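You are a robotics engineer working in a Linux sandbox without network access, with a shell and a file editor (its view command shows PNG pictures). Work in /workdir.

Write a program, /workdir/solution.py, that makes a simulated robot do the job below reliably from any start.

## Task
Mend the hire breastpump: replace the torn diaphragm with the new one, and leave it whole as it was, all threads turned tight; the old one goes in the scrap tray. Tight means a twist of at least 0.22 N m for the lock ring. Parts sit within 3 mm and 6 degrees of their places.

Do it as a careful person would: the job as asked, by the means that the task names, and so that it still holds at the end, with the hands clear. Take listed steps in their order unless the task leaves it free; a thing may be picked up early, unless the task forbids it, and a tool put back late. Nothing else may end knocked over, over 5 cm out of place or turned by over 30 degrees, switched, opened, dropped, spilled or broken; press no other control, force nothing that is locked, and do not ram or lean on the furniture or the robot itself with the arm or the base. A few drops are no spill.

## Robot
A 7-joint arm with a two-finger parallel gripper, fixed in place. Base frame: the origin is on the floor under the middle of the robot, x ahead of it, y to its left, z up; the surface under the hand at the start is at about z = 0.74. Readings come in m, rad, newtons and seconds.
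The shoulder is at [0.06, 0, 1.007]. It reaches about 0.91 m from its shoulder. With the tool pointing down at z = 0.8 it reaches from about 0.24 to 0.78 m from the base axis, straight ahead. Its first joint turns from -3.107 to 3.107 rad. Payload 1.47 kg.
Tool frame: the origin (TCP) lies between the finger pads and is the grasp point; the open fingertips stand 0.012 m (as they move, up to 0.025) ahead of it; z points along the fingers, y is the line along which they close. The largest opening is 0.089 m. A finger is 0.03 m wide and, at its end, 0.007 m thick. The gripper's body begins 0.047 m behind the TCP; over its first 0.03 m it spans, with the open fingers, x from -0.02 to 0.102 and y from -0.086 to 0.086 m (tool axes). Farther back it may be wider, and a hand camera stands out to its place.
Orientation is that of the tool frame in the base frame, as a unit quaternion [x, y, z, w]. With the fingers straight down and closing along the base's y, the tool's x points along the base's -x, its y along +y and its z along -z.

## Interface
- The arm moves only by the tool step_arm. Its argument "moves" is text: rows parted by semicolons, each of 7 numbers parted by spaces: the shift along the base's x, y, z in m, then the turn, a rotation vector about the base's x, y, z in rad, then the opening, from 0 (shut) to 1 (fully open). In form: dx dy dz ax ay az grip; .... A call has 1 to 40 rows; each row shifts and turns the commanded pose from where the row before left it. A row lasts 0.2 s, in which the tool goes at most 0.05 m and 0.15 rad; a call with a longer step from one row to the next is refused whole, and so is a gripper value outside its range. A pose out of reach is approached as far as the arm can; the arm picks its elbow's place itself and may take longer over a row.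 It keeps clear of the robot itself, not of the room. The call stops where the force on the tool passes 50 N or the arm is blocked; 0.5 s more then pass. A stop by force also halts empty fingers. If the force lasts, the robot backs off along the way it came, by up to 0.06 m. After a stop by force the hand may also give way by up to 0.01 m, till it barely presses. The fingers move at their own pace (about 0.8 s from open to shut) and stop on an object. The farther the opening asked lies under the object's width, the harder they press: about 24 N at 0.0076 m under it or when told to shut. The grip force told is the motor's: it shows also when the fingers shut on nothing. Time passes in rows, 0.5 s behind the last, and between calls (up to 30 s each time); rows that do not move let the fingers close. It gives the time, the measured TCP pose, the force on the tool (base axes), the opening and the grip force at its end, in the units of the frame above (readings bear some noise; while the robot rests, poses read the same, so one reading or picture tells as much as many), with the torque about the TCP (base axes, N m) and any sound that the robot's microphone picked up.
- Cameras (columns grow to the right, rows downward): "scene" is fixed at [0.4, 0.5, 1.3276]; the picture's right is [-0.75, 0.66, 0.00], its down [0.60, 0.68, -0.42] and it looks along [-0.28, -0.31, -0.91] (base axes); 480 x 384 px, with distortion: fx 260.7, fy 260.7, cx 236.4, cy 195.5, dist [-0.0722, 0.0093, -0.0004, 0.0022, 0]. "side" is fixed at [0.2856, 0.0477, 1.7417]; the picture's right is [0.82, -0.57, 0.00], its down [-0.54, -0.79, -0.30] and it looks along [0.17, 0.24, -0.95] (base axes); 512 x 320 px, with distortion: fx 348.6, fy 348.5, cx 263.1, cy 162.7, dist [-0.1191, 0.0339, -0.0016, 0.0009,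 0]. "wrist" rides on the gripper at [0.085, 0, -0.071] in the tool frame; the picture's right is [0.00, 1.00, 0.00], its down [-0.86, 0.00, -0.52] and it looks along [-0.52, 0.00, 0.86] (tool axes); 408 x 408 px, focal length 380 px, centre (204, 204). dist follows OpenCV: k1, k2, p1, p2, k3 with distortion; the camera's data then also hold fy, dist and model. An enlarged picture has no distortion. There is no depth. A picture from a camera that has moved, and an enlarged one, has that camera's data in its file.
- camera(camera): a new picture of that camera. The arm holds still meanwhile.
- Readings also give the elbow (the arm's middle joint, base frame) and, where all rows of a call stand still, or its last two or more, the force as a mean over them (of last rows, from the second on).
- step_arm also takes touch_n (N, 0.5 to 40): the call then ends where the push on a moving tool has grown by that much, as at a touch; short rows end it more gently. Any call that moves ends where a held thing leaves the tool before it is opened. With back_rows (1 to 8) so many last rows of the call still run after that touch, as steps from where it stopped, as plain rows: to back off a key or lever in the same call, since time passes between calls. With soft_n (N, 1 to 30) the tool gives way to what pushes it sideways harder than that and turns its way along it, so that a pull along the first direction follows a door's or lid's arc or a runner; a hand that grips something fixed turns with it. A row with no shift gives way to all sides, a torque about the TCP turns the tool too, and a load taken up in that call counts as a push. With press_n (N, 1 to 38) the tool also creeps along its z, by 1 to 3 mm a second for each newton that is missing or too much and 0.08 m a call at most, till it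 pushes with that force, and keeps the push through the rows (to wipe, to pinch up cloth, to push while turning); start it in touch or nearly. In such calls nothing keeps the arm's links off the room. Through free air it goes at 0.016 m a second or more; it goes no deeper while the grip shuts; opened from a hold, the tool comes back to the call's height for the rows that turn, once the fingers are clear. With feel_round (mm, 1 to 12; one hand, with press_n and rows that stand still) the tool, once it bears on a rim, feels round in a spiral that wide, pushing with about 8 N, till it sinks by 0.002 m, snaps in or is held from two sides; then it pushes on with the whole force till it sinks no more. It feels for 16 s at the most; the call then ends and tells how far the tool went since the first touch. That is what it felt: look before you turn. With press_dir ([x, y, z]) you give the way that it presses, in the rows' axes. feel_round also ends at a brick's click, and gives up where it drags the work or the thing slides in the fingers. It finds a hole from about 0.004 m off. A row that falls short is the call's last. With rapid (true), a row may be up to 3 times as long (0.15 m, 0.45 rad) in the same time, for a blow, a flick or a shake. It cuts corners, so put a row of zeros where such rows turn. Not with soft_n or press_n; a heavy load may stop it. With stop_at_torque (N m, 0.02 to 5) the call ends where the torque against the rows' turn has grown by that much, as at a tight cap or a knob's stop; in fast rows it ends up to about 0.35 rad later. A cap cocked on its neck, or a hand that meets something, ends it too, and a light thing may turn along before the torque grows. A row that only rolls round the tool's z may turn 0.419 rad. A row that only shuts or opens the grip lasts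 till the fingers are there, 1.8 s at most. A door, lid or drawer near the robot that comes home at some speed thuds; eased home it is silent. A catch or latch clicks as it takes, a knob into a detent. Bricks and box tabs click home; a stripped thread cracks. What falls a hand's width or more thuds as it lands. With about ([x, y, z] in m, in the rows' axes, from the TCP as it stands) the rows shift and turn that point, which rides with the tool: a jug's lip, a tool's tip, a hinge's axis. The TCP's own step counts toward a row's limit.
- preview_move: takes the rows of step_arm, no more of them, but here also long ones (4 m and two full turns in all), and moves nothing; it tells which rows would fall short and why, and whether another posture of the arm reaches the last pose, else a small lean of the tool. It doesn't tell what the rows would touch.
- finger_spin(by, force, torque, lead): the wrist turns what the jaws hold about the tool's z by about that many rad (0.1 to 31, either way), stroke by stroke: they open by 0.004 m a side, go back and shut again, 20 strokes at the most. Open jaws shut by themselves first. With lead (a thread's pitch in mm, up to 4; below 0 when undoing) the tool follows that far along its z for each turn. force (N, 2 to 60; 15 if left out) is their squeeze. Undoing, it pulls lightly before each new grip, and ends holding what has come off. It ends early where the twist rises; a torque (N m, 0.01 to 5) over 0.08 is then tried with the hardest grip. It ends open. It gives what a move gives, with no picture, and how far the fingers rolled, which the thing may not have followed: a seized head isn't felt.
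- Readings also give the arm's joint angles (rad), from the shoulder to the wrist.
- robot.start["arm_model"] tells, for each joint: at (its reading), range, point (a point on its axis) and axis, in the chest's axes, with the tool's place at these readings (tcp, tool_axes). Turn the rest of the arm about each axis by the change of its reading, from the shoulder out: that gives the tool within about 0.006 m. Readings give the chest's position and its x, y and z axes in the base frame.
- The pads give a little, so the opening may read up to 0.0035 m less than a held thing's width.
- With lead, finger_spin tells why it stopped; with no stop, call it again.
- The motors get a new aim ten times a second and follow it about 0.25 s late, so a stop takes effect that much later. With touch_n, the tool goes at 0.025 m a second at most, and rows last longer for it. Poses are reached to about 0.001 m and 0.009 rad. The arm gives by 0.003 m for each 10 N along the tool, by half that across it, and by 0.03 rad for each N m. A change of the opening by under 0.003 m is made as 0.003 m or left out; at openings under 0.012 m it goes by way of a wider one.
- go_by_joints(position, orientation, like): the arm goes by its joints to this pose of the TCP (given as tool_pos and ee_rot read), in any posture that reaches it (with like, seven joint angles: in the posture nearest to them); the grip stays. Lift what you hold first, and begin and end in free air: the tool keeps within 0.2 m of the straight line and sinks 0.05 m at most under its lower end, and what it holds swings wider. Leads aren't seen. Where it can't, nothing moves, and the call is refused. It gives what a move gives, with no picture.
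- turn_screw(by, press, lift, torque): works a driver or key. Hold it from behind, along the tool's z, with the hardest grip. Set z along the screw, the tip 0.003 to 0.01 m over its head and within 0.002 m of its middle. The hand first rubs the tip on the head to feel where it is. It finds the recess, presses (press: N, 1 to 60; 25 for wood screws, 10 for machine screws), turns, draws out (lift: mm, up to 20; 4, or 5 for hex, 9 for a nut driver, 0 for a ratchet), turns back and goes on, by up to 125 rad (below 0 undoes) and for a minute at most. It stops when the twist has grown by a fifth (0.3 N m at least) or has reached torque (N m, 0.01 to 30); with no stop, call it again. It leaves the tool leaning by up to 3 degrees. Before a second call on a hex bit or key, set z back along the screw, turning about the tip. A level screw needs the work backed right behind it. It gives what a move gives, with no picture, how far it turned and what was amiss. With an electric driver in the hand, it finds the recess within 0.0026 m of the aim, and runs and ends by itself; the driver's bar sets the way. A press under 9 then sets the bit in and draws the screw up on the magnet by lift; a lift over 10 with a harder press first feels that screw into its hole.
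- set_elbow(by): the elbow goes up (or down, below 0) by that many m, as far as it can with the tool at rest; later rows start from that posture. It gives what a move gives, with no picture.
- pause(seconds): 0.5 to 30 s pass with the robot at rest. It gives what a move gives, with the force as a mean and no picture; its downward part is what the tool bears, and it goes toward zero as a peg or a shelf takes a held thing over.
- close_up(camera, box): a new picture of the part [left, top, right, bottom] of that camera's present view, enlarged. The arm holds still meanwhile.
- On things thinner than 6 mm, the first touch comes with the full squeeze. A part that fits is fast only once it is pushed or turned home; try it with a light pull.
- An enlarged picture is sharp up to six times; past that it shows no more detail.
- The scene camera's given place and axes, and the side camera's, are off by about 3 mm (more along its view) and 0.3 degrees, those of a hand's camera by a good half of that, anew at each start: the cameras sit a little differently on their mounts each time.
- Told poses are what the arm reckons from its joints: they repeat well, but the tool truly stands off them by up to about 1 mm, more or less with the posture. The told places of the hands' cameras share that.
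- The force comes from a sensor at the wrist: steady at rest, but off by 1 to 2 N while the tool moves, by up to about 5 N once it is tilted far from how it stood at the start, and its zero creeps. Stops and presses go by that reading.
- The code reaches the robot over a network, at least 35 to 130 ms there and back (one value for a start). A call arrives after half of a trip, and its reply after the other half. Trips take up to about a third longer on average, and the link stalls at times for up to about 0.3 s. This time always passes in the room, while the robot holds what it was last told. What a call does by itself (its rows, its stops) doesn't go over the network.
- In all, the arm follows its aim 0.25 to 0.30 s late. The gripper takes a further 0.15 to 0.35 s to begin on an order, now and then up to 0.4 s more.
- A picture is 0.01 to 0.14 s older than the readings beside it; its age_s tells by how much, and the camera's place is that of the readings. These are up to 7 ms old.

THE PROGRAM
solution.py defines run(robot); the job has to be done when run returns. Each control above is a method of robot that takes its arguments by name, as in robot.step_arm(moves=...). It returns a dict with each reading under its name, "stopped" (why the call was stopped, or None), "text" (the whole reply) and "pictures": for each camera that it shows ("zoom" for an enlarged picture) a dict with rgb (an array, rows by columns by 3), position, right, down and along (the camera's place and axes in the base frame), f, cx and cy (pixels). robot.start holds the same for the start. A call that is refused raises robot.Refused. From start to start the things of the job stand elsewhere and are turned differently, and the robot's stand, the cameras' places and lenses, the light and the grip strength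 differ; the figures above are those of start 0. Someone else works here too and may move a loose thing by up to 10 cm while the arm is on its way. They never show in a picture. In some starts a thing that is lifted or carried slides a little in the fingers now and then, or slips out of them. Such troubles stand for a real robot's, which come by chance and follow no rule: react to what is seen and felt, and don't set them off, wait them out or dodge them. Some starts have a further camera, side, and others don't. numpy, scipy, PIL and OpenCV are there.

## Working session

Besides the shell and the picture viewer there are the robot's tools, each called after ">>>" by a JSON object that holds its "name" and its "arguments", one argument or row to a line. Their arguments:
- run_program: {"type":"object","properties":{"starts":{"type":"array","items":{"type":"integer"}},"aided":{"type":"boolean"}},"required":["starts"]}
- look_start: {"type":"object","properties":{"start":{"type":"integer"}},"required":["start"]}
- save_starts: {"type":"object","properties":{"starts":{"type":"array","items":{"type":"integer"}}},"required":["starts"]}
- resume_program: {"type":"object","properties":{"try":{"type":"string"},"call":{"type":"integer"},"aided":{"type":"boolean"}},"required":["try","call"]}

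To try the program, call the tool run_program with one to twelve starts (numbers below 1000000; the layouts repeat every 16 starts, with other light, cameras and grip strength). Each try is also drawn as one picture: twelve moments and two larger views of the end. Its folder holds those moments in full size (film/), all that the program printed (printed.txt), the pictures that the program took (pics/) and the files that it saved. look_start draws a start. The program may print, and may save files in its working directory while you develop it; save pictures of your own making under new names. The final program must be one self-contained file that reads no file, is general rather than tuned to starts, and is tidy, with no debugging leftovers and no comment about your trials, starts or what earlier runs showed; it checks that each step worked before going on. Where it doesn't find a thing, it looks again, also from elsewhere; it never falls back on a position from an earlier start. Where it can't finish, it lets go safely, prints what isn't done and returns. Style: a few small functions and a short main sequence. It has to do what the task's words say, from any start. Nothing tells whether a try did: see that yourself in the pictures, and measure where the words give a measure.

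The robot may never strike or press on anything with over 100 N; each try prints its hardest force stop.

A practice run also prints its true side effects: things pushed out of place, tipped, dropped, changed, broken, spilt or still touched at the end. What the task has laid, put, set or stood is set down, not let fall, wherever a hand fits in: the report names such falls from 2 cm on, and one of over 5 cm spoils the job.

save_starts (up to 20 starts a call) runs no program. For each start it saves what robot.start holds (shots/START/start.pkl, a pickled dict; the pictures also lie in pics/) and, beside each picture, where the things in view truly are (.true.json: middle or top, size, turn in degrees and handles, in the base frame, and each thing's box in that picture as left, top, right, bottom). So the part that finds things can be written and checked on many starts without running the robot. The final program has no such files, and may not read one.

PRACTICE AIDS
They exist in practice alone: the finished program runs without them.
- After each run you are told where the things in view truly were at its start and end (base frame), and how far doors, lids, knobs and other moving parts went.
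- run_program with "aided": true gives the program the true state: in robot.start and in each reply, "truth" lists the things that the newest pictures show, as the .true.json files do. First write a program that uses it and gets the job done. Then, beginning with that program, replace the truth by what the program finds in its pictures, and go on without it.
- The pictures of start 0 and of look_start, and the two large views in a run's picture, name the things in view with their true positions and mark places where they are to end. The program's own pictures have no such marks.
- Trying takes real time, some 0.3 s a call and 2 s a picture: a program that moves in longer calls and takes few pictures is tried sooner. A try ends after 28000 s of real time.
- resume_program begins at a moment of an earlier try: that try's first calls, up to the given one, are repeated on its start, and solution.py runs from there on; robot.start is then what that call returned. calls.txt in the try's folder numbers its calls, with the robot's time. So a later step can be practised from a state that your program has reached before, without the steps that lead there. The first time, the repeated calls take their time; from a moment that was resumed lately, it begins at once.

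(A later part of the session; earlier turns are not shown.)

>>> {"name": "run_program", "arguments": {
  "starts": [0,5,12],
  "aided": true
}}

```text
start 0: the program ran to its end; ended at 343 s after 158 calls; force stops 0; side effects: none; picture: runs/012_start0/film.png
truly, at the start (base frame, m): hire breastpump middle [0.267, 0.35, 0.782], turned -74.0 degrees; new diaphragm middle [0.32, 0.581, 0.754], turned -122.0 degrees; pump dome middle [0.279, 0.353, 0.843], turned -74.0 degrees; lock ring middle [0.279, 0.353, 0.824], turned -74.0 degrees; torn diaphragm middle [0.279, 0.353, 0.827], turned -74.0 degrees; scrap top [0.46, 0.206, 0.744], turned 72.0 degrees; scrap tray middle [0.46, 0.206, 0.754], turned 72.0 degrees
truly, at the end (base frame, m): hire breastpump middle [0.267, 0.35, 0.782], turned -74.0 degrees; new diaphragm middle [0.279, 0.353, 0.827], turned -129.0 degrees; pump dome middle [0.278, 0.353, 0.843], turned -72.0 degrees; lock ring middle [0.279, 0.353, 0.824], turned -84.0 degrees; torn diaphragm middle [0.46, 0.207, 0.758], turned -104.0 degrees; scrap top [0.46, 0.207, 0.744], turned 72.0 degrees; scrap tray middle [0.46, 0.207, 0.754], turned 72.0 degrees; leaflet middle [0.635, 0.463, 0.873], turned -25.0 degrees
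tight 0.0 [0.816, 0.833]
{'name': 'leaflet', 'centre': [0.635, 0.463, 0.873], 'size': [0.42, 0.193, 0.265], 'yaw': -25.0, 'tilt': 0, 'foot_top_z': [0.74, 1.005]}
unscrew it has come off its thread and is still held -13.614
cling 52.099999999999994
ring on {'name': 'lock ring', 'centre': [0.279, 0.353, 0.83], 'size': [0.06, 0.06, 0.017], 'yaw': -75.0, 'tilt': 0, 'foot_top_z': [0.822, 0.839]}
tighten the twist at the wrist rose to the torque asked for 12.741 -10.0 [0.816, 0.833]

start 5: the program ran to its end; ended at 389 s after 157 calls; force stops 0; side effects: none; picture: runs/012_start5/film.png
truly, at the start (base frame, m): hire breastpump middle [0.505, 0.099, 0.782], turned -134.0 degrees; new diaphragm middle [0.819, 0.355, 0.754], turned 142.0 degrees; pump dome middle [0.514, 0.09, 0.843], turned -134.0 degrees; lock ring middle [0.514, 0.09, 0.824], turned -134.0 degrees; torn diaphragm middle [0.514, 0.09, 0.827], turned -134.0 degrees; scrap top [0.65, -0.26, 0.744], turned -90.0 degrees; scrap tray middle [0.65, -0.26, 0.754], turned -90.0 degrees
truly, at the end (base frame, m): hire breastpump middle [0.505, 0.099, 0.782], turned -134.0 degrees; new diaphragm middle [0.514, 0.091, 0.827], turned 113.0 degrees; pump dome middle [0.513, 0.09, 0.843], turned 17.0 degrees; lock ring middle [0.514, 0.09, 0.824], turned 117.0 degrees; torn diaphragm middle [0.649, -0.261, 0.758], turned -169.0 degrees; scrap top [0.65, -0.26, 0.744], turned -90.0 degrees; leaflet middle [0.874, -0.033, 0.873], turned -80.0 degrees; scrap tray middle [0.65, -0.26, 0.754], turned -90.0 degrees
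tight 0.0 [0.816, 0.833]
{'name': 'leaflet', 'centre': [0.874, -0.033, 0.873], 'size': [0.42, 0.193, 0.265], 'yaw': -80.0, 'tilt': 0, 'foot_top_z': [0.74, 1.005]}
unscrew it has come off its thread and is still held -13.788
cling 43.19999999999999
ring on {'name': 'lock ring', 'centre': [0.513, 0.09, 0.841], 'size': [0.06, 0.06, 0.017], 'yaw': -135.0, 'tilt': 11, 'foot_top_z': [0.824, 0.857]}
tighten the twist at the wrist rose to the torque asked for 0.175 251.0 [0.816, 0.833]

start 12: the program ran to its end; ended at 322 s after 155 calls; force stops 0; side effects: none; picture: runs/012_start12/film.png
truly, at the start (base frame, m): hire breastpump middle [0.551, 0.359, 0.782], turned -9.0 degrees; new diaphragm middle [0.431, 0.517, 0.754], turned 98.0 degrees; pump dome middle [0.553, 0.371, 0.843], turned -9.0 degrees; lock ring middle [0.553, 0.371, 0.824], turned -9.0 degrees; torn diaphragm middle [0.553, 0.371, 0.827], turned -9.0 degrees; scrap top [0.82, 0.24, 0.744], turned -45.0 degrees
truly, at the end (base frame, m): hire breastpump middle [0.551, 0.359, 0.782], turned -9.0 degrees; new diaphragm middle [0.553, 0.37, 0.827], turned 81.0 degrees; pump dome middle [0.553, 0.37, 0.843], turned -9.0 degrees; lock ring middle [0.553, 0.37, 0.824], turned -18.0 degrees; torn diaphragm middle [0.827, 0.242, 0.758], turned -118.0 degrees; scrap top [0.821, 0.241, 0.744], turned -45.0 degrees; leaflet middle [0.737, 0.572, 0.873], turned -49.0 degrees; scrap tray middle [0.821, 0.241, 0.754], turned -45.0 degrees
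tight 0.0 [0.816, 0.833]
{'name': 'leaflet', 'centre': [0.737, 0.572, 0.873], 'size': [0.42, 0.193, 0.265], 'yaw': -49.0, 'tilt': 0, 'foot_top_z': [0.74, 1.005]}
unscrew it has come off its thread and is still held -14.137
cling 26.0
ring on {'name': 'lock ring', 'centre': [0.553, 0.371, 0.83], 'size': [0.06, 0.06, 0.017], 'yaw': -9.0, 'tilt': 0, 'foot_top_z': [0.822, 0.839]}
tighten the twist at the wrist rose to the torque asked for 12.357 -9.0 [0.816, 0.833]
```

```bash
ls /workdir/runs /workdir/runs/*start5
```

```text
/workdir/runs:
002_start0
003_start0
004_start0
005_start0
006_start0
007_start0
008_start0
009_start0
010_start0
011_start0
012_start0
012_start12
012_start5

/workdir/runs/012_start5:
calls.txt
film
film.png
log.txt
pics
printed.txt
shots.pkl
solution.py
```

>>> {"name": "run_program", "arguments": {
  "starts": [1,2,3,4,6,7,8,9,10,11,13,14],
  "aided": true
}}

```text
start 1: the program ran to its end; ended at 339 s after 159 calls; force stops 0; side effects: none; picture: runs/013_start1/film.png
truly, at the start (base frame, m): hire breastpump middle [0.337, 0.351, 0.782], turned -80.0 degrees; new diaphragm middle [0.138, 0.738, 0.754], turned -32.0 degrees; pump dome middle [0.348, 0.353, 0.843], turned -80.0 degrees; lock ring middle [0.348, 0.353, 0.824], turned -80.0 degrees; torn diaphragm middle [0.348, 0.353, 0.827], turned -80.0 degrees; scrap top [0.608, 0.24, 0.744], turned -45.0 degrees
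truly, at the end (base frame, m): hire breastpump middle [0.337, 0.351, 0.782], turned -80.0 degrees; new diaphragm middle [0.348, 0.353, 0.827], turned -64.0 degrees; pump dome middle [0.349, 0.353, 0.843], turned -80.0 degrees; lock ring middle [0.348, 0.353, 0.824], turned -87.0 degrees; torn diaphragm middle [0.609, 0.24, 0.758], turned -107.0 degrees; scrap top [0.609, 0.241, 0.744], turned -45.0 degrees; scrap tray middle [0.609, 0.241, 0.754], turned -45.0 degrees; leaflet middle [0.639, 0.507, 0.873], turned -44.0 degrees
tight 0.0 [0.816, 0.833]
{'name': 'leaflet', 'centre': [0.639, 0.507, 0.873], 'size': [0.42, 0.193, 0.265], 'yaw': -44.0, 'tilt': 0, 'foot_top_z': [0.74, 1.005]}
unscrew it has come off its thread and is still held -13.788
cling 51.599999999999994
ring on {'name': 'lock ring', 'centre': [0.348, 0.353, 0.83], 'size': [0.06, 0.06, 0.017], 'yaw': -79.0, 'tilt': 0, 'foot_top_z': [0.822, 0.839]}
tighten the twist at the wrist rose to the torque asked for 12.863 -7.0 [0.816, 0.833]

start 2: the program ran to its end; ended at 372 s after 163 calls; force stops 0; side effects: none; picture: runs/013_start2/film.png
truly, at the start (base frame, m): hire breastpump middle [0.438, 0.241, 0.782], turned -17.0 degrees; new diaphragm middle [0.186, 0.479, 0.754], turned -67.0 degrees; pump dome middle [0.442, 0.252, 0.843], turned -17.0 degrees; lock ring middle [0.442, 0.253, 0.824], turned -17.0 degrees; torn diaphragm middle [0.442, 0.252, 0.827], turned -17.0 degrees; scrap top [0.714, 0.205, 0.744], turned -45.0 degrees; scrap tray middle [0.714, 0.205, 0.754], turned -45.0 degrees
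truly, at the end (base frame, m): hire breastpump middle [0.438, 0.241, 0.782], turned -17.0 degrees; new diaphragm middle [0.442, 0.252, 0.827], turned -130.0 degrees; pump dome middle [0.442, 0.251, 0.843], turned -176.0 degrees; lock ring middle [0.442, 0.252, 0.824], turned 84.0 degrees; torn diaphragm middle [0.714, 0.205, 0.758], turned -30.0 degrees; scrap top [0.715, 0.205, 0.744], turned -45.0 degrees; scrap tray middle [0.715, 0.205, 0.754], turned -45.0 degrees; leaflet middle [0.677, 0.529, 0.873], turned -47.0 degrees
tight 0.0 [0.816, 0.833]
{'name': 'leaflet', 'centre': [0.677, 0.529, 0.873], 'size': [0.42, 0.193, 0.265], 'yaw': -47.0, 'tilt': 0, 'foot_top_z': [0.74, 1.005]}
unscrew it has come off its thread and is still held -13.788
cling 25.700000000000003
ring on {'name': 'lock ring', 'centre': [0.441, 0.252, 0.84], 'size': [0.06, 0.06, 0.017], 'yaw': -22.0, 'tilt': 11, 'foot_top_z': [0.824, 0.856]}
tighten the twist at the wrist rose to the torque asked for 3.176 101.0 [0.816, 0.833]

start 3: the program ran to its end; ended at 279 s after 189 calls; force stops 1, the hardest at 71 N; side effects: none; picture: runs/013_start3/film.png
truly, at the start (base frame, m): hire breastpump middle [0.345, 0.097, 0.782], turned -80.0 degrees; new diaphragm middle [0.532, 0.05, 0.754], turned -98.0 degrees; pump dome middle [0.357, 0.099, 0.843], turned -80.0 degrees; lock ring middle [0.357, 0.099, 0.824], turned -80.0 degrees; torn diaphragm middle [0.357, 0.099, 0.827], turned -80.0 degrees; scrap top [0.55, -0.31, 0.744], turned -90.0 degrees; scrap tray middle [0.55, -0.31, 0.754], turned -90.0 degrees; leaflet middle [0.687, -0.005, 0.873], turned -89.0 degrees
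truly, at the end (base frame, m): hire breastpump middle [0.345, 0.097, 0.782], turned -80.0 degrees; new diaphragm middle [0.357, 0.099, 0.828], turned -87.0 degrees; pump dome middle [0.358, 0.099, 0.844], turned -82.0 degrees; lock ring middle [0.301, 0.269, 0.748], turned -52.0 degrees; torn diaphragm middle [0.551, -0.309, 0.758], turned -135.0 degrees; scrap top [0.55, -0.31, 0.744], turned -90.0 degrees; leaflet middle [0.687, -0.005, 0.873], turned -89.0 degrees
tight 0.0 [0.816, 0.833]
{'name': 'leaflet', 'centre': [0.687, -0.005, 0.873], 'size': [0.42, 0.193, 0.265], 'yaw': -89.0, 'tilt': 0, 'foot_top_z': [0.74, 1.005]}
unscrew it has come off its thread and is still held -14.486
cling 0.0
LOST torn diaphragm
{'name': 'torn diaphragm', 'centre': [0.436, -0.092, 0.754], 'size': [0.052, 0.052, 0.029], 'yaw': -109.0, 'tilt': 0, 'foot_top_z': [0.74, 0.769]}
LOST lock ring
{'name': 'lock ring', 'centre': [0.301, 0.269, 0.748], 'size': [0.06, 0.06, 0.017], 'yaw': -52.0, 'tilt': 0, 'foot_top_z': [0.74, 0.757]}
LOST lock ring
{'name': 'lock ring', 'centre': [0.301, 0.269, 0.748], 'size': [0.06, 0.06, 0.017], 'yaw': -52.0, 'tilt': 0, 'foot_top_z': [0.74, 0.757]}
LOST lock ring
{'name': 'lock ring', 'centre': [0.301, 0.269, 0.748], 'size': [0.06, 0.06, 0.017], 'yaw': -52.0, 'tilt': 0, 'foot_top_z': [0.74, 0.757]}
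ring on {'name': 'lock ring', 'centre': [0.301, 0.269, 0.748], 'size': [0.06, 0.06, 0.017], 'yaw': -52.0, 'tilt': 0, 'foot_top_z': [0.74, 0.757]}
tighten the grip shut on nothing 0.0 28.0 [0.74, 0.757]

start 4: the program ran to its end; ended at 381 s after 181 calls; force stops 1, the hardest at 64 N; side effects: none; picture: runs/013_start4/film.png
truly, at the start (base frame, m): hire breastpump middle [0.451, 0.474, 0.782], turned -43.0 degrees; new diaphragm middle [0.334, 0.605, 0.754], turned 147.0 degrees; pump dome middle [0.459, 0.482, 0.843], turned -43.0 degrees; lock ring middle [0.459, 0.483, 0.824], turned -43.0 degrees; torn diaphragm middle [0.459, 0.483, 0.827], turned -43.0 degrees; scrap top [0.75, 0.311, 0.744], turned -45.0 degrees; scrap tray middle [0.75, 0.311, 0.754], turned -45.0 degrees
truly, at the end (base frame, m): hire breastpump middle [0.451, 0.474, 0.782], turned -43.0 degrees; new diaphragm middle [0.46, 0.482, 0.828], turned 131.0 degrees; pump dome middle [0.341, 0.557, 0.756], turned 138.0 degrees; lock ring middle [0.377, 0.71, 0.77], turned 67.0 degrees; torn diaphragm middle [0.4, 0.491, 0.823], turned 172.0 degrees; scrap top [0.75, 0.311, 0.744], turned -45.0 degrees; leaflet middle [0.755, 0.605, 0.873], turned -33.0 degrees
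tight 0.0 [0.816, 0.833]
{'name': 'leaflet', 'centre': [0.755, 0.605, 0.873], 'size': [0.42, 0.193, 0.265], 'yaw': -33.0, 'tilt': 0, 'foot_top_z': [0.74, 1.005]}
unscrew it has come off its thread and is still held -14.137
cling 103.9
LOST torn diaphragm
{'name': 'torn diaphragm', 'centre': [0.501, 0.23, 0.754], 'size': [0.052, 0.052, 0.029], 'yaw': -68.0, 'tilt': 0, 'foot_top_z': [0.74, 0.769]}
LOST torn diaphragm
{'name': 'torn diaphragm', 'centre': [0.502, 0.231, 0.754], 'size': [0.052, 0.052, 0.029], 'yaw': -69.0, 'tilt': 0, 'foot_top_z': [0.74, 0.769]}
LOST torn diaphragm
{'name': 'torn diaphragm', 'centre': [0.502, 0.231, 0.78], 'size': [0.052, 0.052, 0.029], 'yaw': -71.0, 'tilt': 0, 'foot_top_z': [0.765, 0.794]}
ring on {'name': 'lock ring', 'centre': [0.377, 0.71, 0.77], 'size': [0.06, 0.06, 0.017], 'yaw': 67.0, 'tilt': 90, 'foot_top_z': [0.729, 0.81]}
tighten the twist at the wrist rose to the torque asked for 0.0 110.0 [0.729, 0.81]

start 6: the program ran to its end; ended at 405 s after 177 calls; force stops 3, the hardest at 54 N; side effects: none; picture: runs/013_start6/film.png
truly, at the start (base frame, m): hire breastpump middle [0.412, 0.397, 0.782], turned -19.0 degrees; new diaphragm middle [0.287, 0.692, 0.754], turned -91.0 degrees; pump dome middle [0.416, 0.409, 0.843], turned -19.0 degrees; lock ring middle [0.416, 0.409, 0.824], turned -19.0 degrees; torn diaphragm middle [0.416, 0.409, 0.827], turned -19.0 degrees; scrap top [0.679, 0.311, 0.744], turned -45.0 degrees
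truly, at the end (base frame, m): hire breastpump middle [0.412, 0.397, 0.782], turned -19.0 degrees; new diaphragm middle [0.415, 0.409, 0.827], turned -116.0 degrees; pump dome middle [0.417, 0.409, 0.843], turned -19.0 degrees; lock ring middle [0.416, 0.408, 0.824], turned -87.0 degrees; torn diaphragm middle [0.46, 0.189, 0.754], turned -44.0 degrees; scrap top [0.679, 0.311, 0.744], turned -45.0 degrees; scrap tray middle [0.679, 0.311, 0.754], turned -45.0 degrees; leaflet middle [0.657, 0.633, 0.873], turned -55.0 degrees
tight 0.0 [0.816, 0.833]
{'name': 'leaflet', 'centre': [0.657, 0.633, 0.873], 'size': [0.42, 0.193, 0.265], 'yaw': -55.0, 'tilt': 0, 'foot_top_z': [0.74, 1.005]}
unscrew it has come off its thread and is still held -5.934
cling 51.5
LOST torn diaphragm
{'name': 'torn diaphragm', 'centre': [0.461, 0.189, 0.798], 'size': [0.052, 0.052, 0.029], 'yaw': -43.0, 'tilt': 1, 'foot_top_z': [0.783, 0.813]}
LOST torn diaphragm
{'name': 'torn diaphragm', 'centre': [0.461, 0.189, 0.754], 'size': [0.052, 0.052, 0.029], 'yaw': -43.0, 'tilt': 0, 'foot_top_z': [0.74, 0.769]}
LOST torn diaphragm
{'name': 'torn diaphragm', 'centre': [0.46, 0.189, 0.754], 'size': [0.052, 0.052, 0.029], 'yaw': -44.0, 'tilt': 0, 'foot_top_z': [0.74, 0.769]}
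ring on {'name': 'lock ring', 'centre': [0.416, 0.409, 0.83], 'size': [0.06, 0.06, 0.017], 'yaw': -75.0, 'tilt': 0, 'foot_top_z': [0.822, 0.839]}
tighten the twist at the wrist rose to the torque asked for 12.723 -68.0 [0.816, 0.833]

start 7: the program crashed; ended at 4 s after 3 calls; force stops 0; side effects: none; picture: runs/013_start7/film.png
truly, at the start (base frame, m): hire breastpump middle [0.44, 0.005, 0.782], turned -33.0 degrees; new diaphragm middle [0.729, 0.263, 0.754], turned -160.0 degrees; pump dome middle [0.446, 0.015, 0.843], turned -33.0 degrees; lock ring middle [0.446, 0.015, 0.824], turned -33.0 degrees; torn diaphragm middle [0.446, 0.015, 0.827], turned -33.0 degrees; scrap top [0.55, -0.36, 0.744], turned -90.0 degrees
truly, at the end (base frame, m): hire breastpump middle [0.44, 0.005, 0.782], turned -33.0 degrees; new diaphragm middle [0.729, 0.263, 0.754], turned -160.0 degrees; pump dome middle [0.446, 0.015, 0.843], turned -33.0 degrees; lock ring middle [0.446, 0.015, 0.824], turned -33.0 degrees; torn diaphragm middle [0.446, 0.015, 0.827], turned -33.0 degrees; scrap top [0.55, -0.36, 0.744], turned -90.0 degrees; leaflet middle [0.769, -0.142, 0.873], turned -102.0 degrees
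tight 0.0 [0.816, 0.833]
{'name': 'leaflet', 'centre': [0.769, -0.142, 0.873], 'size': [0.42, 0.193, 0.265], 'yaw': -102.0, 'tilt': 0, 'foot_top_z': [0.74, 1.005]}
Traceback (most recent call last):
  File "solution.py", line 166, in run
    try: _run(spy)
         ~~~~^^^^^
  File "solution.py", line 122, in run
    s1=park(); move('lock ring',lambda:s1,'table',unscrew)
  File "solution.py", line 52, in park
    for n in ('lock ring','new diaphragm','scrap tray'): ok&=np.linalg.norm(G-at(foot(n),TABLE),axis=-1)>0.13
                                                                                 ~~~~^^^
  File "solution.py", line 40, in foot
    def foot(n): return at(T[n]['centre'],T[n]['foot_top_z'][0])
                           ~^^^
KeyError: 'scrap tray'

start 8: the program ran to its end; ended at 470 s after 253 calls; force stops 9, the hardest at 99 N; side effects: none; picture: runs/013_start8/film.png
truly, at the start (base frame, m): hire breastpump middle [0.476, 0.207, 0.782], turned -54.0 degrees; new diaphragm middle [0.278, 0.381, 0.754], turned 11.0 degrees; pump dome middle [0.486, 0.214, 0.843], turned -54.0 degrees; lock ring middle [0.486, 0.214, 0.824], turned -54.0 degrees; torn diaphragm middle [0.486, 0.214, 0.827], turned -54.0 degrees; scrap top [0.714, 0.134, 0.744], turned -45.0 degrees
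truly, at the end (base frame, m): hire breastpump middle [0.476, 0.207, 0.782], turned -54.0 degrees; new diaphragm middle [0.49, 0.214, 0.834], turned 2.0 degrees; pump dome middle [0.461, 0.049, 0.756], turned 72.0 degrees; lock ring middle [0.41, 0.119, 0.748], turned -44.0 degrees; torn diaphragm middle [0.445, 0.207, 0.83], turned -75.0 degrees; scrap top [0.714, 0.134, 0.744], turned -45.0 degrees; scrap tray middle [0.714, 0.134, 0.754], turned -45.0 degrees; leaflet middle [0.744, 0.394, 0.873], turned -40.0 degrees
tight 0.0 [0.816, 0.833]
{'name': 'leaflet', 'centre': [0.744, 0.394, 0.873], 'size': [0.42, 0.193, 0.265], 'yaw': -40.0, 'tilt': 0, 'foot_top_z': [0.74, 1.005]}
unscrew it has come off its thread and is still held -13.614
cling 103.80000000000001
LOST torn diaphragm
{'name': 'torn diaphragm', 'centre': [0.246, 0.245, 0.754], 'size': [0.052, 0.052, 0.029], 'yaw': -27.0, 'tilt': 0, 'foot_top_z': [0.74, 0.769]}
LOST torn diaphragm
{'name': 'torn diaphragm', 'centre': [0.245, 0.244, 0.754], 'size': [0.052, 0.052, 0.029], 'yaw': -24.0, 'tilt': 0, 'foot_top_z': [0.74, 0.769]}
LOST lock ring
{'name': 'lock ring', 'centre': [0.409, 0.121, 0.748], 'size': [0.06, 0.06, 0.017], 'yaw': -50.0, 'tilt': 0, 'foot_top_z': [0.74, 0.757]}
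LOST lock ring
{'name': 'lock ring', 'centre': [0.411, 0.119, 0.748], 'size': [0.06, 0.06, 0.017], 'yaw': -43.0, 'tilt': 0, 'foot_top_z': [0.74, 0.757]}
LOST lock ring
{'name': 'lock ring', 'centre': [0.41, 0.119, 0.748], 'size': [0.06, 0.06, 0.017], 'yaw': -44.0, 'tilt': 0, 'foot_top_z': [0.74, 0.757]}
ring on {'name': 'lock ring', 'centre': [0.41, 0.119, 0.748], 'size': [0.06, 0.06, 0.017], 'yaw': -44.0, 'tilt': 0, 'foot_top_z': [0.74, 0.757]}
tighten the force on the tool passed its limit at 99 N (the readings are from after the stop); the commanded pose is now the measured one 0.0 10.0 [0.74, 0.757]

start 9: the program ran to its end; ended at 403 s after 179 calls; force stops 0; side effects: none; picture: runs/013_start9/film.png
truly, at the start (base frame, m): hire breastpump middle [0.364, 0.21, 0.782], turned -35.0 degrees; new diaphragm middle [0.304, 0.441, 0.754], turned 43.0 degrees; pump dome middle [0.371, 0.22, 0.843], turned -35.0 degrees; lock ring middle [0.371, 0.22, 0.824], turned -35.0 degrees; torn diaphragm middle [0.371, 0.22, 0.827], turned -35.0 degrees; scrap top [0.679, 0.17, 0.744], turned -45.0 degrees; scrap tray middle [0.679, 0.17, 0.754], turned -45.0 degrees
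truly, at the end (base frame, m): hire breastpump middle [0.364, 0.21, 0.782], turned -35.0 degrees; new diaphragm middle [0.371, 0.219, 0.828], turned -24.0 degrees; pump dome middle [0.447, 0.208, 0.825], turned 101.0 degrees; lock ring middle [0.449, 0.208, 0.823], turned -161.0 degrees; torn diaphragm middle [0.417, 0.348, 0.754], turned -17.0 degrees; scrap top [0.679, 0.17, 0.744], turned -45.0 degrees; scrap tray middle [0.679, 0.17, 0.754], turned -45.0 degrees; leaflet middle [0.588, 0.514, 0.873], turned -60.0 degrees
tight 0.0 [0.816, 0.833]
{'name': 'leaflet', 'centre': [0.588, 0.514, 0.873], 'size': [0.42, 0.193, 0.265], 'yaw': -60.0, 'tilt': 0, 'foot_top_z': [0.74, 1.005]}
unscrew it has come off its thread and is still held -13.614
cling 25.700000000000003
LOST torn diaphragm
{'name': 'torn diaphragm', 'centre': [0.42, 0.35, 0.78], 'size': [0.052, 0.052, 0.029], 'yaw': -26.0, 'tilt': 1, 'foot_top_z': [0.765, 0.795]}
LOST torn diaphragm
{'name': 'torn diaphragm', 'centre': [0.419, 0.35, 0.754], 'size': [0.052, 0.052, 0.029], 'yaw': -23.0, 'tilt': 0, 'foot_top_z': [0.74, 0.769]}
LOST torn diaphragm
{'name': 'torn diaphragm', 'centre': [0.417, 0.348, 0.754], 'size': [0.052, 0.052, 0.029], 'yaw': -17.0, 'tilt': 0, 'foot_top_z': [0.74, 0.769]}
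ring on {'name': 'lock ring', 'centre': [0.371, 0.22, 0.84], 'size': [0.06, 0.06, 0.017], 'yaw': -36.0, 'tilt': 12, 'foot_top_z': [0.824, 0.857]}
tighten None 15.708 -126.0 [0.806, 0.84]

start 10: the program ran to its end; ended at 324 s after 156 calls; force stops 0; side effects: none; picture: runs/013_start10/film.png
truly, at the start (base frame, m): hire breastpump middle [0.478, 0.221, 0.782], turned -21.0 degrees; new diaphragm middle [0.343, 0.395, 0.754], turned -33.0 degrees; pump dome middle [0.482, 0.233, 0.843], turned -21.0 degrees; lock ring middle [0.482, 0.233, 0.824], turned -21.0 degrees; torn diaphragm middle [0.482, 0.233, 0.827], turned -21.0 degrees; scrap top [0.75, 0.17, 0.744], turned -45.0 degrees; scrap tray middle [0.75, 0.17, 0.754], turned -45.0 degrees
truly, at the end (base frame, m): hire breastpump middle [0.478, 0.221, 0.782], turned -21.0 degrees; new diaphragm middle [0.482, 0.233, 0.828], turned -58.0 degrees; pump dome middle [0.483, 0.232, 0.843], turned -27.0 degrees; lock ring middle [0.482, 0.233, 0.824], turned -48.0 degrees; torn diaphragm middle [0.749, 0.169, 0.758], turned -125.0 degrees; scrap top [0.75, 0.17, 0.744], turned -45.0 degrees; scrap tray middle [0.75, 0.17, 0.754], turned -45.0 degrees; leaflet middle [0.603, 0.535, 0.873], turned -42.0 degrees
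tight 0.0 [0.816, 0.833]
{'name': 'leaflet', 'centre': [0.603, 0.535, 0.873], 'size': [0.42, 0.193, 0.265], 'yaw': -42.0, 'tilt': 0, 'foot_top_z': [0.74, 1.005]}
unscrew it has come off its thread and is still held -13.788
cling 34.400000000000006
ring on {'name': 'lock ring', 'centre': [0.482, 0.232, 0.83], 'size': [0.06, 0.06, 0.017], 'yaw': -27.0, 'tilt': 0, 'foot_top_z': [0.822, 0.839]}
tighten the twist at the wrist rose to the torque asked for 12.881 -27.0 [0.816, 0.833]

start 11: the program ran to its end; ended at 514 s after 219 calls; force stops 3, the hardest at 81 N; side effects: none; picture: runs/013_start11/film.png
truly, at the start (base frame, m): hire breastpump middle [0.438, 0.317, 0.782], turned 10.0 degrees; new diaphragm middle [0.381, 0.577, 0.754], turned -101.0 degrees; pump dome middle [0.436, 0.328, 0.843], turned 10.0 degrees; lock ring middle [0.436, 0.328, 0.824], turned 10.0 degrees; torn diaphragm middle [0.436, 0.328, 0.827], turned 10.0 degrees; scrap top [0.714, 0.205, 0.744], turned -45.0 degrees
truly, at the end (base frame, m): hire breastpump middle [0.437, 0.317, 0.782], turned 10.0 degrees; new diaphragm middle [0.38, 0.564, 0.754], turned -105.0 degrees; pump dome middle [0.434, 0.329, 0.841], turned 101.0 degrees; lock ring middle [0.435, 0.329, 0.823], turned 115.0 degrees; torn diaphragm middle [0.457, 0.129, 0.754], turned -21.0 degrees; scrap top [0.714, 0.205, 0.744], turned -45.0 degrees; leaflet middle [0.674, 0.51, 0.873], turned -43.0 degrees; scrap tray middle [0.714, 0.205, 0.754], turned -45.0 degrees
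tight 0.0 [0.816, 0.833]
{'name': 'leaflet', 'centre': [0.674, 0.51, 0.873], 'size': [0.42, 0.193, 0.265], 'yaw': -43.0, 'tilt': 0, 'foot_top_z': [0.74, 1.005]}
unscrew it has come off its thread and is still held -13.788
cling 68.9
LOST torn diaphragm
{'name': 'torn diaphragm', 'centre': [0.468, 0.137, 0.799], 'size': [0.052, 0.052, 0.029], 'yaw': -16.0, 'tilt': 2, 'foot_top_z': [0.783, 0.814]}
LOST torn diaphragm
{'name': 'torn diaphragm', 'centre': [0.471, 0.141, 0.754], 'size': [0.052, 0.052, 0.029], 'yaw': -12.0, 'tilt': 0, 'foot_top_z': [0.74, 0.769]}
ring on {'name': 'lock ring', 'centre': [0.434, 0.324, 0.839], 'size': [0.06, 0.06, 0.017], 'yaw': 4.0, 'tilt': 13, 'foot_top_z': [0.821, 0.857]}
tighten None 15.708 105.0 [0.814, 0.831]

start 13: the program ran to its end; ended at 354 s after 185 calls; force stops 3, the hardest at 80 N; side effects: none; picture: runs/013_start13/film.png
truly, at the start (base frame, m): hire breastpump middle [0.448, 0.42, 0.782], turned -26.0 degrees; new diaphragm middle [0.318, 0.564, 0.754], turned -171.0 degrees; pump dome middle [0.454, 0.43, 0.843], turned -26.0 degrees; lock ring middle [0.454, 0.43, 0.824], turned -26.0 degrees; torn diaphragm middle [0.454, 0.43, 0.827], turned -26.0 degrees; scrap top [0.714, 0.276, 0.744], turned -45.0 degrees
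truly, at the end (base frame, m): hire breastpump middle [0.449, 0.419, 0.782], turned -26.0 degrees; new diaphragm middle [0.453, 0.43, 0.827], turned 172.0 degrees; pump dome middle [0.454, 0.43, 0.843], turned -24.0 degrees; lock ring middle [0.454, 0.43, 0.824], turned -41.0 degrees; torn diaphragm middle [0.246, 0.37, 0.754], turned 4.0 degrees; scrap top [0.714, 0.276, 0.744], turned -45.0 degrees; leaflet middle [0.63, 0.623, 0.873], turned -43.0 degrees; scrap tray middle [0.714, 0.276, 0.754], turned -45.0 degrees
tight 0.0 [0.816, 0.833]
{'name': 'leaflet', 'centre': [0.63, 0.623, 0.873], 'size': [0.42, 0.193, 0.265], 'yaw': -43.0, 'tilt': 0, 'foot_top_z': [0.74, 1.005]}
unscrew it has come off its thread and is still held -14.312
cling 34.5
LOST torn diaphragm
{'name': 'torn diaphragm', 'centre': [0.25, 0.379, 0.796], 'size': [0.052, 0.052, 0.029], 'yaw': -11.0, 'tilt': 4, 'foot_top_z': [0.779, 0.812]}
LOST torn diaphragm
{'name': 'torn diaphragm', 'centre': [0.247, 0.373, 0.754], 'size': [0.052, 0.052, 0.029], 'yaw': 10.0, 'tilt': 0, 'foot_top_z': [0.74, 0.769]}
LOST torn diaphragm
{'name': 'torn diaphragm', 'centre': [0.246, 0.37, 0.754], 'size': [0.052, 0.052, 0.029], 'yaw': 4.0, 'tilt': 0, 'foot_top_z': [0.74, 0.769]}
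ring on {'name': 'lock ring', 'centre': [0.454, 0.43, 0.83], 'size': [0.06, 0.06, 0.017], 'yaw': -30.0, 'tilt': 0, 'foot_top_z': [0.822, 0.839]}
tighten the twist at the wrist rose to the torque asked for 12.444 -15.0 [0.816, 0.833]

start 14: the program ran to its end; ended at 323 s after 156 calls; force stops 0; side effects: none; picture: runs/013_start14/film.png
truly, at the start (base frame, m): hire breastpump middle [0.543, 0.245, 0.782], turned -2.0 degrees; new diaphragm middle [0.414, 0.471, 0.754], turned 132.0 degrees; pump dome middle [0.543, 0.257, 0.843], turned -2.0 degrees; lock ring middle [0.543, 0.257, 0.824], turned -2.0 degrees; torn diaphragm middle [0.543, 0.257, 0.827], turned -2.0 degrees; scrap top [0.82, 0.17, 0.744], turned -45.0 degrees; scrap tray middle [0.82, 0.17, 0.754], turned -45.0 degrees
truly, at the end (base frame, m): hire breastpump middle [0.543, 0.245, 0.782], turned -3.0 degrees; new diaphragm middle [0.544, 0.257, 0.827], turned 106.0 degrees; pump dome middle [0.543, 0.257, 0.843], turned 0.0 degrees; lock ring middle [0.543, 0.257, 0.824], turned -15.0 degrees; torn diaphragm middle [0.825, 0.171, 0.758], turned -105.0 degrees; scrap top [0.82, 0.17, 0.744], turned -45.0 degrees; scrap tray middle [0.82, 0.17, 0.754], turned -45.0 degrees; leaflet middle [0.774, 0.511, 0.873], turned -44.0 degrees
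tight 0.0 [0.816, 0.833]
{'name': 'leaflet', 'centre': [0.774, 0.511, 0.873], 'size': [0.42, 0.193, 0.265], 'yaw': -44.0, 'tilt': 0, 'foot_top_z': [0.74, 1.005]}
unscrew it has come off its thread and is still held -14.312
cling 34.3
ring on {'name': 'lock ring', 'centre': [0.543, 0.257, 0.83], 'size': [0.06, 0.06, 0.017], 'yaw': -4.0, 'tilt': 0, 'foot_top_z': [0.822, 0.839]}
tighten the twist at the wrist rose to the torque asked for 12.444 -12.0 [0.816, 0.833]
```

```bash
cd /workdir; sed -n '/over neck pump dome/,$p' runs/012_start5/log.txt | cut -c1-200 | grep -v "camera{" | tail -42
```

```text
123 step_arm t260 [0.5125, 0.0889, 0.8556] F[-0.3, 0.2, 0.9] w0.0604/0 j[ 0.6 -0.4 -1.6]
124 step_arm t262 [0.5129, 0.0895, 0.8956] F[-0.5, 0.2, 0.5] w0.0604/0 j[ 0.6 -0.4 -1.6]
125 step_arm t263 [0.5126, 0.0896, 0.9216] F[-0.3, 0.1, 0.5] w0.0604/0 j[ 0.6 -0.4 -1.6]
126 step_arm t264 [0.5177, 0.0608, 0.9212] F[-0.1, 0.2, 0.7] w0.0604/0 j[ 0.6 -0.5 -1.6]
## placed neck pump dome
128 step_arm t266 [0.4264, 0.1846, 0.9096] F[-0.5, -0.1, 0.7] w0.0604/0 j[ 0.7 -0.3 -1.6]
129 step_arm t268 [0.4266, 0.1848, 0.8342] F[-0.2, 0.4, 0.9] w0.0604/0 j[ 0.7 -0.3 -1.6]
## look lock ring
131 step_arm t269 [0.4264, 0.1848, 0.834] F[-0.3, 0.3, 1.0] w0.0844/0 j[ 0.7 -0.3 -1.6]
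132 step_arm t270 [0.4105, 0.2102, 0.7919] F[-0.3, 0.1, 0.9] w0.0844/0 j[ 0.8 -0.2 -1.6]
133 step_arm t272 [0.4114, 0.2106, 0.7621] F[-0.4, 0.1, 1.0] w0.0844/0 j[ 0.8 -0.2 -1.6]
134 step_arm t274 [0.4112, 0.2106, 0.7619] F[-0.2, 0.3, 0.8] w0.0588/22 j[ 0.8 -0.2 -1.6]
135 step_arm t276 [0.4112, 0.2105, 0.812] F[-0.5, 0.4, 1.0] w0.0588/23 j[ 0.8 -0.2 -1.6]
        lock ring [0.411, 0.21, 0.799] tilt0 yaw-115 rel[-0.3 -0.3 13. ]
## held lock ring
137 step_arm t278 [0.4114, 0.21, 0.9162] F[-0.2, 0.0, 0.6] w0.0588/22 j[ 0.7 -0.2 -1.5]
        lock ring [0.411, 0.21, 0.903] tilt0 yaw-115 rel[ 0.2 -0.2 13.2]
138 step_arm t280 [0.5197, 0.0611, 0.9159] F[-0.6, 0.4, 0.7] w0.0588/23 j[ 0.5 -0.4 -1.6]
        lock ring [0.52, 0.061, 0.902] tilt0 yaw-135 rel[-0.1  0.4 13.9]
## target neck lock ring
140 step_arm t281 [0.5138, 0.0912, 0.8885] F[-0.2, 0.2, 0.8] w0.0588/23 j[ 0.6 -0.4 -1.6]
        lock ring [0.513, 0.091, 0.875] tilt0 yaw-135 rel[ 0.  -0.8 13.5]
## over neck lock ring
142 step_arm t282 [0.5144, 0.0915, 0.8884] F[-0.3, 0.1, 0.6] w0.0588/23 j[ 0.6 -0.4 -1.6]
143 step_arm{'touch_n': 3} t285 [0.5146, 0.0905, 0.8569] F[-0.5, 0.0, 0.9] w0.0588/23 j[ 0.6 -0.5 -1.6] STOP:stopped in row 10: the force on the tool changed by as much as was asked; the commanded pos
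        lock ring [0.514, 0.09, 0.844] tilt0 yaw-135 rel[-0.3 -0.6 12.9]
## down neck lock ring
145 step_arm t286 [0.5147, 0.0905, 0.857] F[-0.4, 0.4, 1.1] w0.0800/0 j[ 0.6 -0.5 -1.6]
        lock ring [0.513, 0.09, 0.841] tilt11 yaw-135 rel[-0.1 -1.7 16. ]
146 step_arm t287 [0.515, 0.0911, 0.8978] F[-0.2, 0.4, 0.7] w0.0800/0 j[ 0.6 -0.5 -1.6]
147 step_arm t288 [0.5142, 0.0908, 0.9192] F[-0.2, 0.0, 0.9] w0.0800/0 j[ 0.6 -0.5 -1.6]
148 step_arm t289 [0.5185, 0.0616, 0.9188] F[-0.3, 0.2, 1.1] w0.0800/0 j[ 0.6 -0.5 -1.6]
## placed neck lock ring
150 step_arm t290 [0.5139, 0.0909, 0.8903] F[-0.2, 0.3, 0.8] w0.0800/0 j[ 0.6 -0.4 -1.6]
151 step_arm t292 [0.5135, 0.0905, 0.8461] F[-0.3, 0.5, 1.0] w0.0800/0 j[ 0.6 -0.4 -1.6]
152 finger_spin{'by': 25, 'force': 30, 'torque': 0.35, 'lead': 3} t360 [0.514, 0.0906, 0.8392] F[0.0, 0.2, 0.9] w0.0748/0 j[ 0.6 -0.4  3.1] ['fingers rolled: 20.595', 'strokes: 7']
        lock ring [0.514, 0.09, 0.825] tilt0 yaw141 rel[ 0.1 -0.5 14.2]
153 finger_spin{'by': 25, 'force': 30, 'torque': 0.35, 'lead': 3} t382 [0.5133, 0.0904, 0.8401] F[-0.3, 0.3, 0.8] w0.0740/0 j[ 0.3 -0.1  0.3] STOP:the twist at the wrist rose to the torque asked for [
154 step_arm t384 [0.5134, 0.0904, 0.8401] F[-0.1, 0.3, 0.8] w0.0888/0 j[ 0.3 -0.1  0.3]
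155 step_arm t385 [0.5123, 0.0904, 0.9198] F[-0.3, 0.5, 0.7] w0.0888/0 j[ 0.3 -0.1  0.3]
156 step_arm t389 [0.52, 0.0604, 0.9106] F[-0.4, 0.4, 1.0] w0.0888/0 j[ 0.2 -0.1 -1.6]
## final lock ring
```

```bash
cd /workdir; cat > lg <<'E'
#!/bin/bash
# lg RUN FROM_PATTERN NLINES : compact log view
sed -n "/$2/,\$p" runs/$1/log.txt | grep -v "camera{\|close_up" | sed -e 's/step_arm//' -e 's/ j\[[^]]*\]//' -e 's/diaphragm/d/g' -e 's/the force on the tool changed by as much.*/touch/' -e 's/, /,/g' -e 's/\([^0-9]\)0\./\1./g' -e 's/^        /  /' | cut -c1-170 | head -$3
E
chmod +x lg; echo S6; ./lg 013_start6 "## nocling" 34; echo S3; grep -n "LOST\|## lost\|passed its" runs/013_start3/log.txt | cut -c1-80; ./lg 013_start3 "## placed neck pump" 16;  echo S4;  ./lg 013_start4 "## held pump" 16
```

```text
S6
## nocling
44  t197 [.4157,.4083,.9135] F[.3,.0,-.6] w.0401/28
  pump dome [.416,.408,.901] tilt0 yaw-19 rel[-.4 -.  12.5]
  torn d [.416,.409,.881] tilt8 yaw-19 rel[ .3  .8 32.5]
## held pump dome
46  t200 [.4733,.162,.9096] F[.1,.2,-.1] w.0401/28
  pump dome [.473,.162,.897] tilt0 yaw-42 rel[ .1 -.2 12.6]
  torn d [.473,.162,.877] tilt9 yaw-42 rel[ .2 -.2 32.6]
47  t201 [.4727,.162,.8343] F[.2,.4,.0] w.0401/28
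  pump dome [.473,.162,.821] tilt0 yaw-42 rel[-.1  .3 13.3]
  torn d [.473,.162,.801] tilt9 yaw-42 rel[-.1  .3 33.3]
## target table pump dome
49  t202 [.4597,.1893,.8151] F[.5,-.2,.0] w.0401/28
  pump dome [.46,.189,.802] tilt0 yaw-42 rel[-.3  .2 13.1]
  torn d [.46,.189,.782] tilt10 yaw-43 rel[-.3  .2 33.1]
## over table pump dome
51  t203 [.4595,.1897,.8142] F[.4,.0,-.2] w.0401/27
  pump dome [.46,.19,.801] tilt0 yaw-42 rel[ .1  .6 13.2]
52 {'touch_n': 3} t206 [.4599,.1892,.7832] F[-.4,-.2,1.2] w.0401/27 STOP:stopped in row 10: touch
  pump dome [.46,.189,.77] tilt0 yaw-42 rel[-.2  .  13.2]
  torn d [.46,.189,.754] tilt0 yaw-42 rel[-.2  .1 29.2]
## down table pump dome
54  t207 [.4598,.1892,.7832] F[.3,.1,.1] w.0598/0
55  t208 [.4595,.1895,.8231] F[.4,.5,.4] w.0598/0
56  t210 [.4602,.1895,.9103] F[.2,.0,-.1] w.0598/0
57  t211 [.4729,.1621,.9099] F[.0,.0,.1] w.0598/0
58  t212 [.4723,.1618,.8478] F[.2,.2,-.1] w.0598/0
## placed table pump dome
60  t213 [.4728,.1618,.9101] F[.3,.0,-.2] w.0598/0
61  t214 [.4729,.1619,.9099] F[.2,.0,-.1] w.0598/0
62  t215 [.4727,.1618,.8349] F[.3,.0,.2] w.0598/0
## look torn d
64  t217 [.4727,.1618,.835] F[.4,.0,.2] w.0360/0
65  t218 [.4596,.189,.8103] F[.1,-.1,-.1] w.0360/0
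S3
109:## lost torn diaphragm
235:## lost lock ring
252:## lost lock ring
269:## lost lock ring
274:183 step_arm t271 [0.3582, 0.0998, 0.8201] F[-0.3, 0.6, 2.7] w0.0891/1 j[ 2.
## placed neck pump dome
141  t230 [.3241,.2501,.9099] F[.1,.4,.3] w.0604/0
142  t231 [.3234,.2496,.8343] F[.4,.1,.3] w.0604/0
## look lock ring
144  t233 [.3235,.2494,.8345] F[.0,.1,.2] w.0844/0
145  t234 [.3235,.2494,.8345] F[.2,.3,.3] w.0844/0 ["out of reach,approached as far as the arm can: row 1 (row 1: the arm would meet the robot's body; short by .016 m and
146  t234 [.3235,.2494,.8345] F[.2,.2,.4] w.0844/0 ["out of reach,approached as far as the arm can: row 1 (row 1: the arm would meet the robot's body; short by .01 m and 
147  t236 [.3234,.2496,.8336] F[.2,.0,.1] w.0517/0
148  t238 [.3234,.2495,.8839] F[.4,.0,.1] w.0517/0
## held lock ring
150 pause{'seconds': 1} t239 [.3234,.2495,.8838] F[.1,.3,.4] w.0517/0
## lost lock ring
153  t241 [.3234,.2495,.8838] F[.2,.2,.3] w.0883/0
154  t242 [.3235,.2502,.9097] F[.2,.5,.3] w.0883/0
155  t243 [.3233,.2501,.91] F[.1,.0,.3] w.0883/0
156  t244 [.3233,.2493,.8364] F[.4,.0,.5] w.0883/0
S4
## held pump dome
50  t211 [.5148,.2036,.9099] F[-.2,-.2,-.1] w.0402/22
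  pump dome [.515,.204,.897] tilt0 yaw-66 rel[ .3  .3 12.9]
  torn d [.515,.204,.881] tilt0 yaw-66 rel[ .3  .2 28.9]
51  t213 [.5145,.2042,.8347] F[.1,.3,-.1] w.0402/23
  pump dome [.514,.205,.822] tilt0 yaw-66 rel[ 1.  -.1 12.7]
  torn d [.515,.205,.806] tilt0 yaw-66 rel[ .5  .7 28.7]
## target table pump dome
53  t214 [.5017,.2304,.8138] F[.0,-.3,-.4] w.0402/23
  pump dome [.502,.231,.801] tilt0 yaw-66 rel[ .4  .5 12.8]
  torn d [.502,.231,.785] tilt0 yaw-66 rel[ .4  .5 28.8]
## over table pump dome
55  t215 [.5003,.2297,.814] F[-.1,.1,-.2] w.0402/23
  pump dome [.5,.23,.801] tilt0 yaw-66 rel[ .4 -.2 13. ]
  torn d [.501,.23,.785] tilt1 yaw-66 rel[-.   .7 29. ]
56 {'touch_n': 3} t218 [.5006,.2294,.7829] F[-.1,-.3,.5] w.0402/23 STOP:stopped in row 10: touch
```

```bash
cd /workdir; for s in 6 9 11 13; do echo S$s; ./lg 013_start$s "## cling" 40 | sed '/## held pump/q' | grep -v "pause" | cut -c1-100; done; echo S3; ./lg 013_start3 "## held torn" 8;  grep -A2 "^145 " runs/013_start3/log.txt | cut -c1-330 | head -1; for s in 6 9 11 13 1 2; do grep -B8 "## cling" runs/013_start$s/log.txt | grep -v camera | tail -4| cut -c1-100; done
cat > shots.py <<'E'
import pickle,glob,sys,re,numpy as np
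from PIL import Image, ImageDraw
def load(pat):
    for f in sorted(glob.glob(f'runs/{pat}/shots.pkl')):
        for s in pickle.load(open(f,'rb')): s['run']=f.split('/')[1]; yield s
def sheet(items,out='pics/a.png',cols=5,size=300):
    rows=(len(items)+cols-1)//cols; M=Image.new('RGB',(cols*size,rows*size))
    for i,(rgb,label) in enumerate(items):
        im=Image.fromarray(rgb); k=size/max(im.size); im=im.resize((int(im.width*k),int(im.height*k)),Image.LANCZOS)
        ImageDraw.Draw(im).text((2,2),label,fill=(255,0,0)); M.paste(im,(i%cols*size,i//cols*size))
    M.save(out)
if __name__=='__main__':
    it=[(s['pic']['rgb'],'%s #%d %s'%(s['run'],s['n'],s['tag'])) for s in load(sys.argv[1]) if re.search(sys.argv[2],'%s %s #%d;'%(s['tag'],s['cam'],s['n']))]
    print(len(it)); sheet(it[:int(sys.argv[5]) if len(sys.argv)>5 else 40],cols=int(sys.argv[3]),size=int(sys.argv[4]))
E
python3 shots.py '013_start[69]' 'cling|held pump|target table pump' 4 360
```

```text
S6
## cling
  torn d [.416,.409,.832] tilt4 yaw-19 rel[ .1  .7 30.9]
  torn d [.416,.409,.831] tilt7 yaw-19 rel[ .1  .7 31.9]
## nocling
44  t197 [.4157,.4083,.9135] F[.3,.0,-.6] w.0401/28
  pump dome [.416,.408,.901] tilt0 yaw-19 rel[-.4 -.  12.5]
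  torn d [.416,.409,.881] tilt8 yaw-19 rel[ .3  .8 32.5]
## held pump dome
S9
## cling
  torn d [.371,.219,.834] tilt1 yaw-35 rel[-1.2 -.  29.7]
  torn d [.371,.219,.833] tilt4 yaw-35 rel[-1.2 -.  30.7]
  torn d [.371,.219,.831] tilt7 yaw-35 rel[-1.2 -.  32.7]
## nocling
40  t124 [.3709,.2202,.914] F[.1,-.1,-.7] w.0401/19
  pump dome [.371,.219,.9] tilt0 yaw-35 rel[-1.  -.6 14. ]
  torn d [.371,.22,.881] tilt8 yaw-35 rel[-.2 -.1 33. ]
## held pump dome
S11
## cling
  torn d [.436,.328,.831] tilt8 yaw10 rel[-1.8  .3 33.2]
## nocling
45  t175 [.4354,.3288,.9138] F[.0,-.1,.2] w.0396/28
  pump dome [.436,.328,.9] tilt0 yaw10 rel[-1.1 -.1 13.8]
  torn d [.436,.328,.88] tilt10 yaw9 rel[-1.1 -.1 33.8]
## held pump dome
S13
## cling
  torn d [.454,.43,.834] tilt2 yaw-26 rel[ .3 -.4 30.4]
  torn d [.454,.43,.833] tilt5 yaw-26 rel[ .2 -.4 31.4]
  torn d [.454,.43,.832] tilt8 yaw-26 rel[ .2 -.4 32.4]
## nocling
41  t139 [.455,.4301,.9142] F[-.1,.2,-.3] w.0398/28
  pump dome [.454,.43,.901] tilt0 yaw-26 rel[ .6 -.7 13.2]
  torn d [.454,.43,.881] tilt9 yaw-26 rel[ .5 -.6 33.2]
## held pump dome
S3
## held torn d
62  t138 [.4539,-.1378,.9061] F[.4,-.1,.1] w.0029/0 STOP:stopped in row 11: the held thing left the tool; the commanded pose is now the measured one ['heard: thud']
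  torn d [.436,-.092,.754] tilt0 yaw-109
63  t140 [.5345,-.3353,.8387] F[.2,.0,.7] w.0029/0
## target tray torn d
65 pause{'seconds': 1} t142 [.5341,-.3348,.8387] F[-.3,.3,.3] w.0029/0
## lost torn d
68  t144 [.5341,-.3349,.8387] F[-.1,.1,.4] w.0887/0
145 step_arm t234 [0.3235, 0.2494, 0.8345] F[0.2, 0.3, 0.3] w0.0844/0 j[ 2.1 -2.  -2.6] ["out of reach, approached as far as the arm can: row 1 (row 1: the arm would meet the robot's body; short by 0.016 m and 0.0 rad)"]
35 step_arm t144 [0.4154, 0.4085, 0.8629] F[0.1, 0.0, -0.3] w0.0401/27 j[ 0.   1.  -1.2]
        pump dome [0.416, 0.408, 0.85] tilt0 yaw-19 rel[-0.8  0.  12.9]
        torn diaphragm [0.416, 0.409, 0.834] tilt0 yaw-19 rel[-0.1  0.8 28.9]
## cling
34 step_arm t96 [0.3704, 0.22, 0.864] F[-0.2, -0.4, -0.6] w0.0401/20 j[ 0.4  0.2 -1.6]
        pump dome [0.371, 0.219, 0.851] tilt0 yaw-35 rel[-1.1 -0.1 13. ]
        torn diaphragm [0.371, 0.22, 0.835] tilt0 yaw-35 rel[-0.3  0.5 29. ]
## cling
34 step_arm t103 [0.435, 0.3295, 0.8645] F[-0.1, -0.2, -0.1] w0.0396/27 j[ 0.2  0.6 -1.4]
        pump dome [0.435, 0.328, 0.851] tilt0 yaw10 rel[-1.2 -1.  13.5]
        torn diaphragm [0.436, 0.329, 0.835] tilt0 yaw10 rel[-1.2  0.5 29.5]
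## cling
34 step_arm t103 [0.4548, 0.4302, 0.8648] F[-0.1, 0.2, 0.1] w0.0398/27 j[ 0.3  0.7 -1.3]
        pump dome [0.454, 0.431, 0.852] tilt0 yaw-26 rel[ 1.1  0.1 12.8]
        torn diaphragm [0.454, 0.43, 0.835] tilt0 yaw-26 rel[ 0.4 -0.6 29.8]
## cling
35 step_arm t97 [0.3483, 0.3528, 0.8635] F[-0.2, 0.4, -0.3] w0.0396/23 j[ 0.3  0.6 -1.5]
        pump dome [0.348, 0.353, 0.85] tilt0 yaw-80 rel[ 0.3  0.  13.5]
        torn diaphragm [0.349, 0.353, 0.834] tilt0 yaw-80 rel[-0.5  0.7 29.5]
## cling
34 step_arm t98 [0.4416, 0.2521, 0.8636] F[0.3, 0.1, -0.3] w0.0396/22 j[ 0.2  0.4 -1.5]
        pump dome [0.441, 0.252, 0.85] tilt0 yaw-17 rel[ 0.2 -0.6 13.6]
        torn diaphragm [0.441, 0.252, 0.834] tilt0 yaw-17 rel[ 0.2 -0.6 29.6]
## cling
10
```

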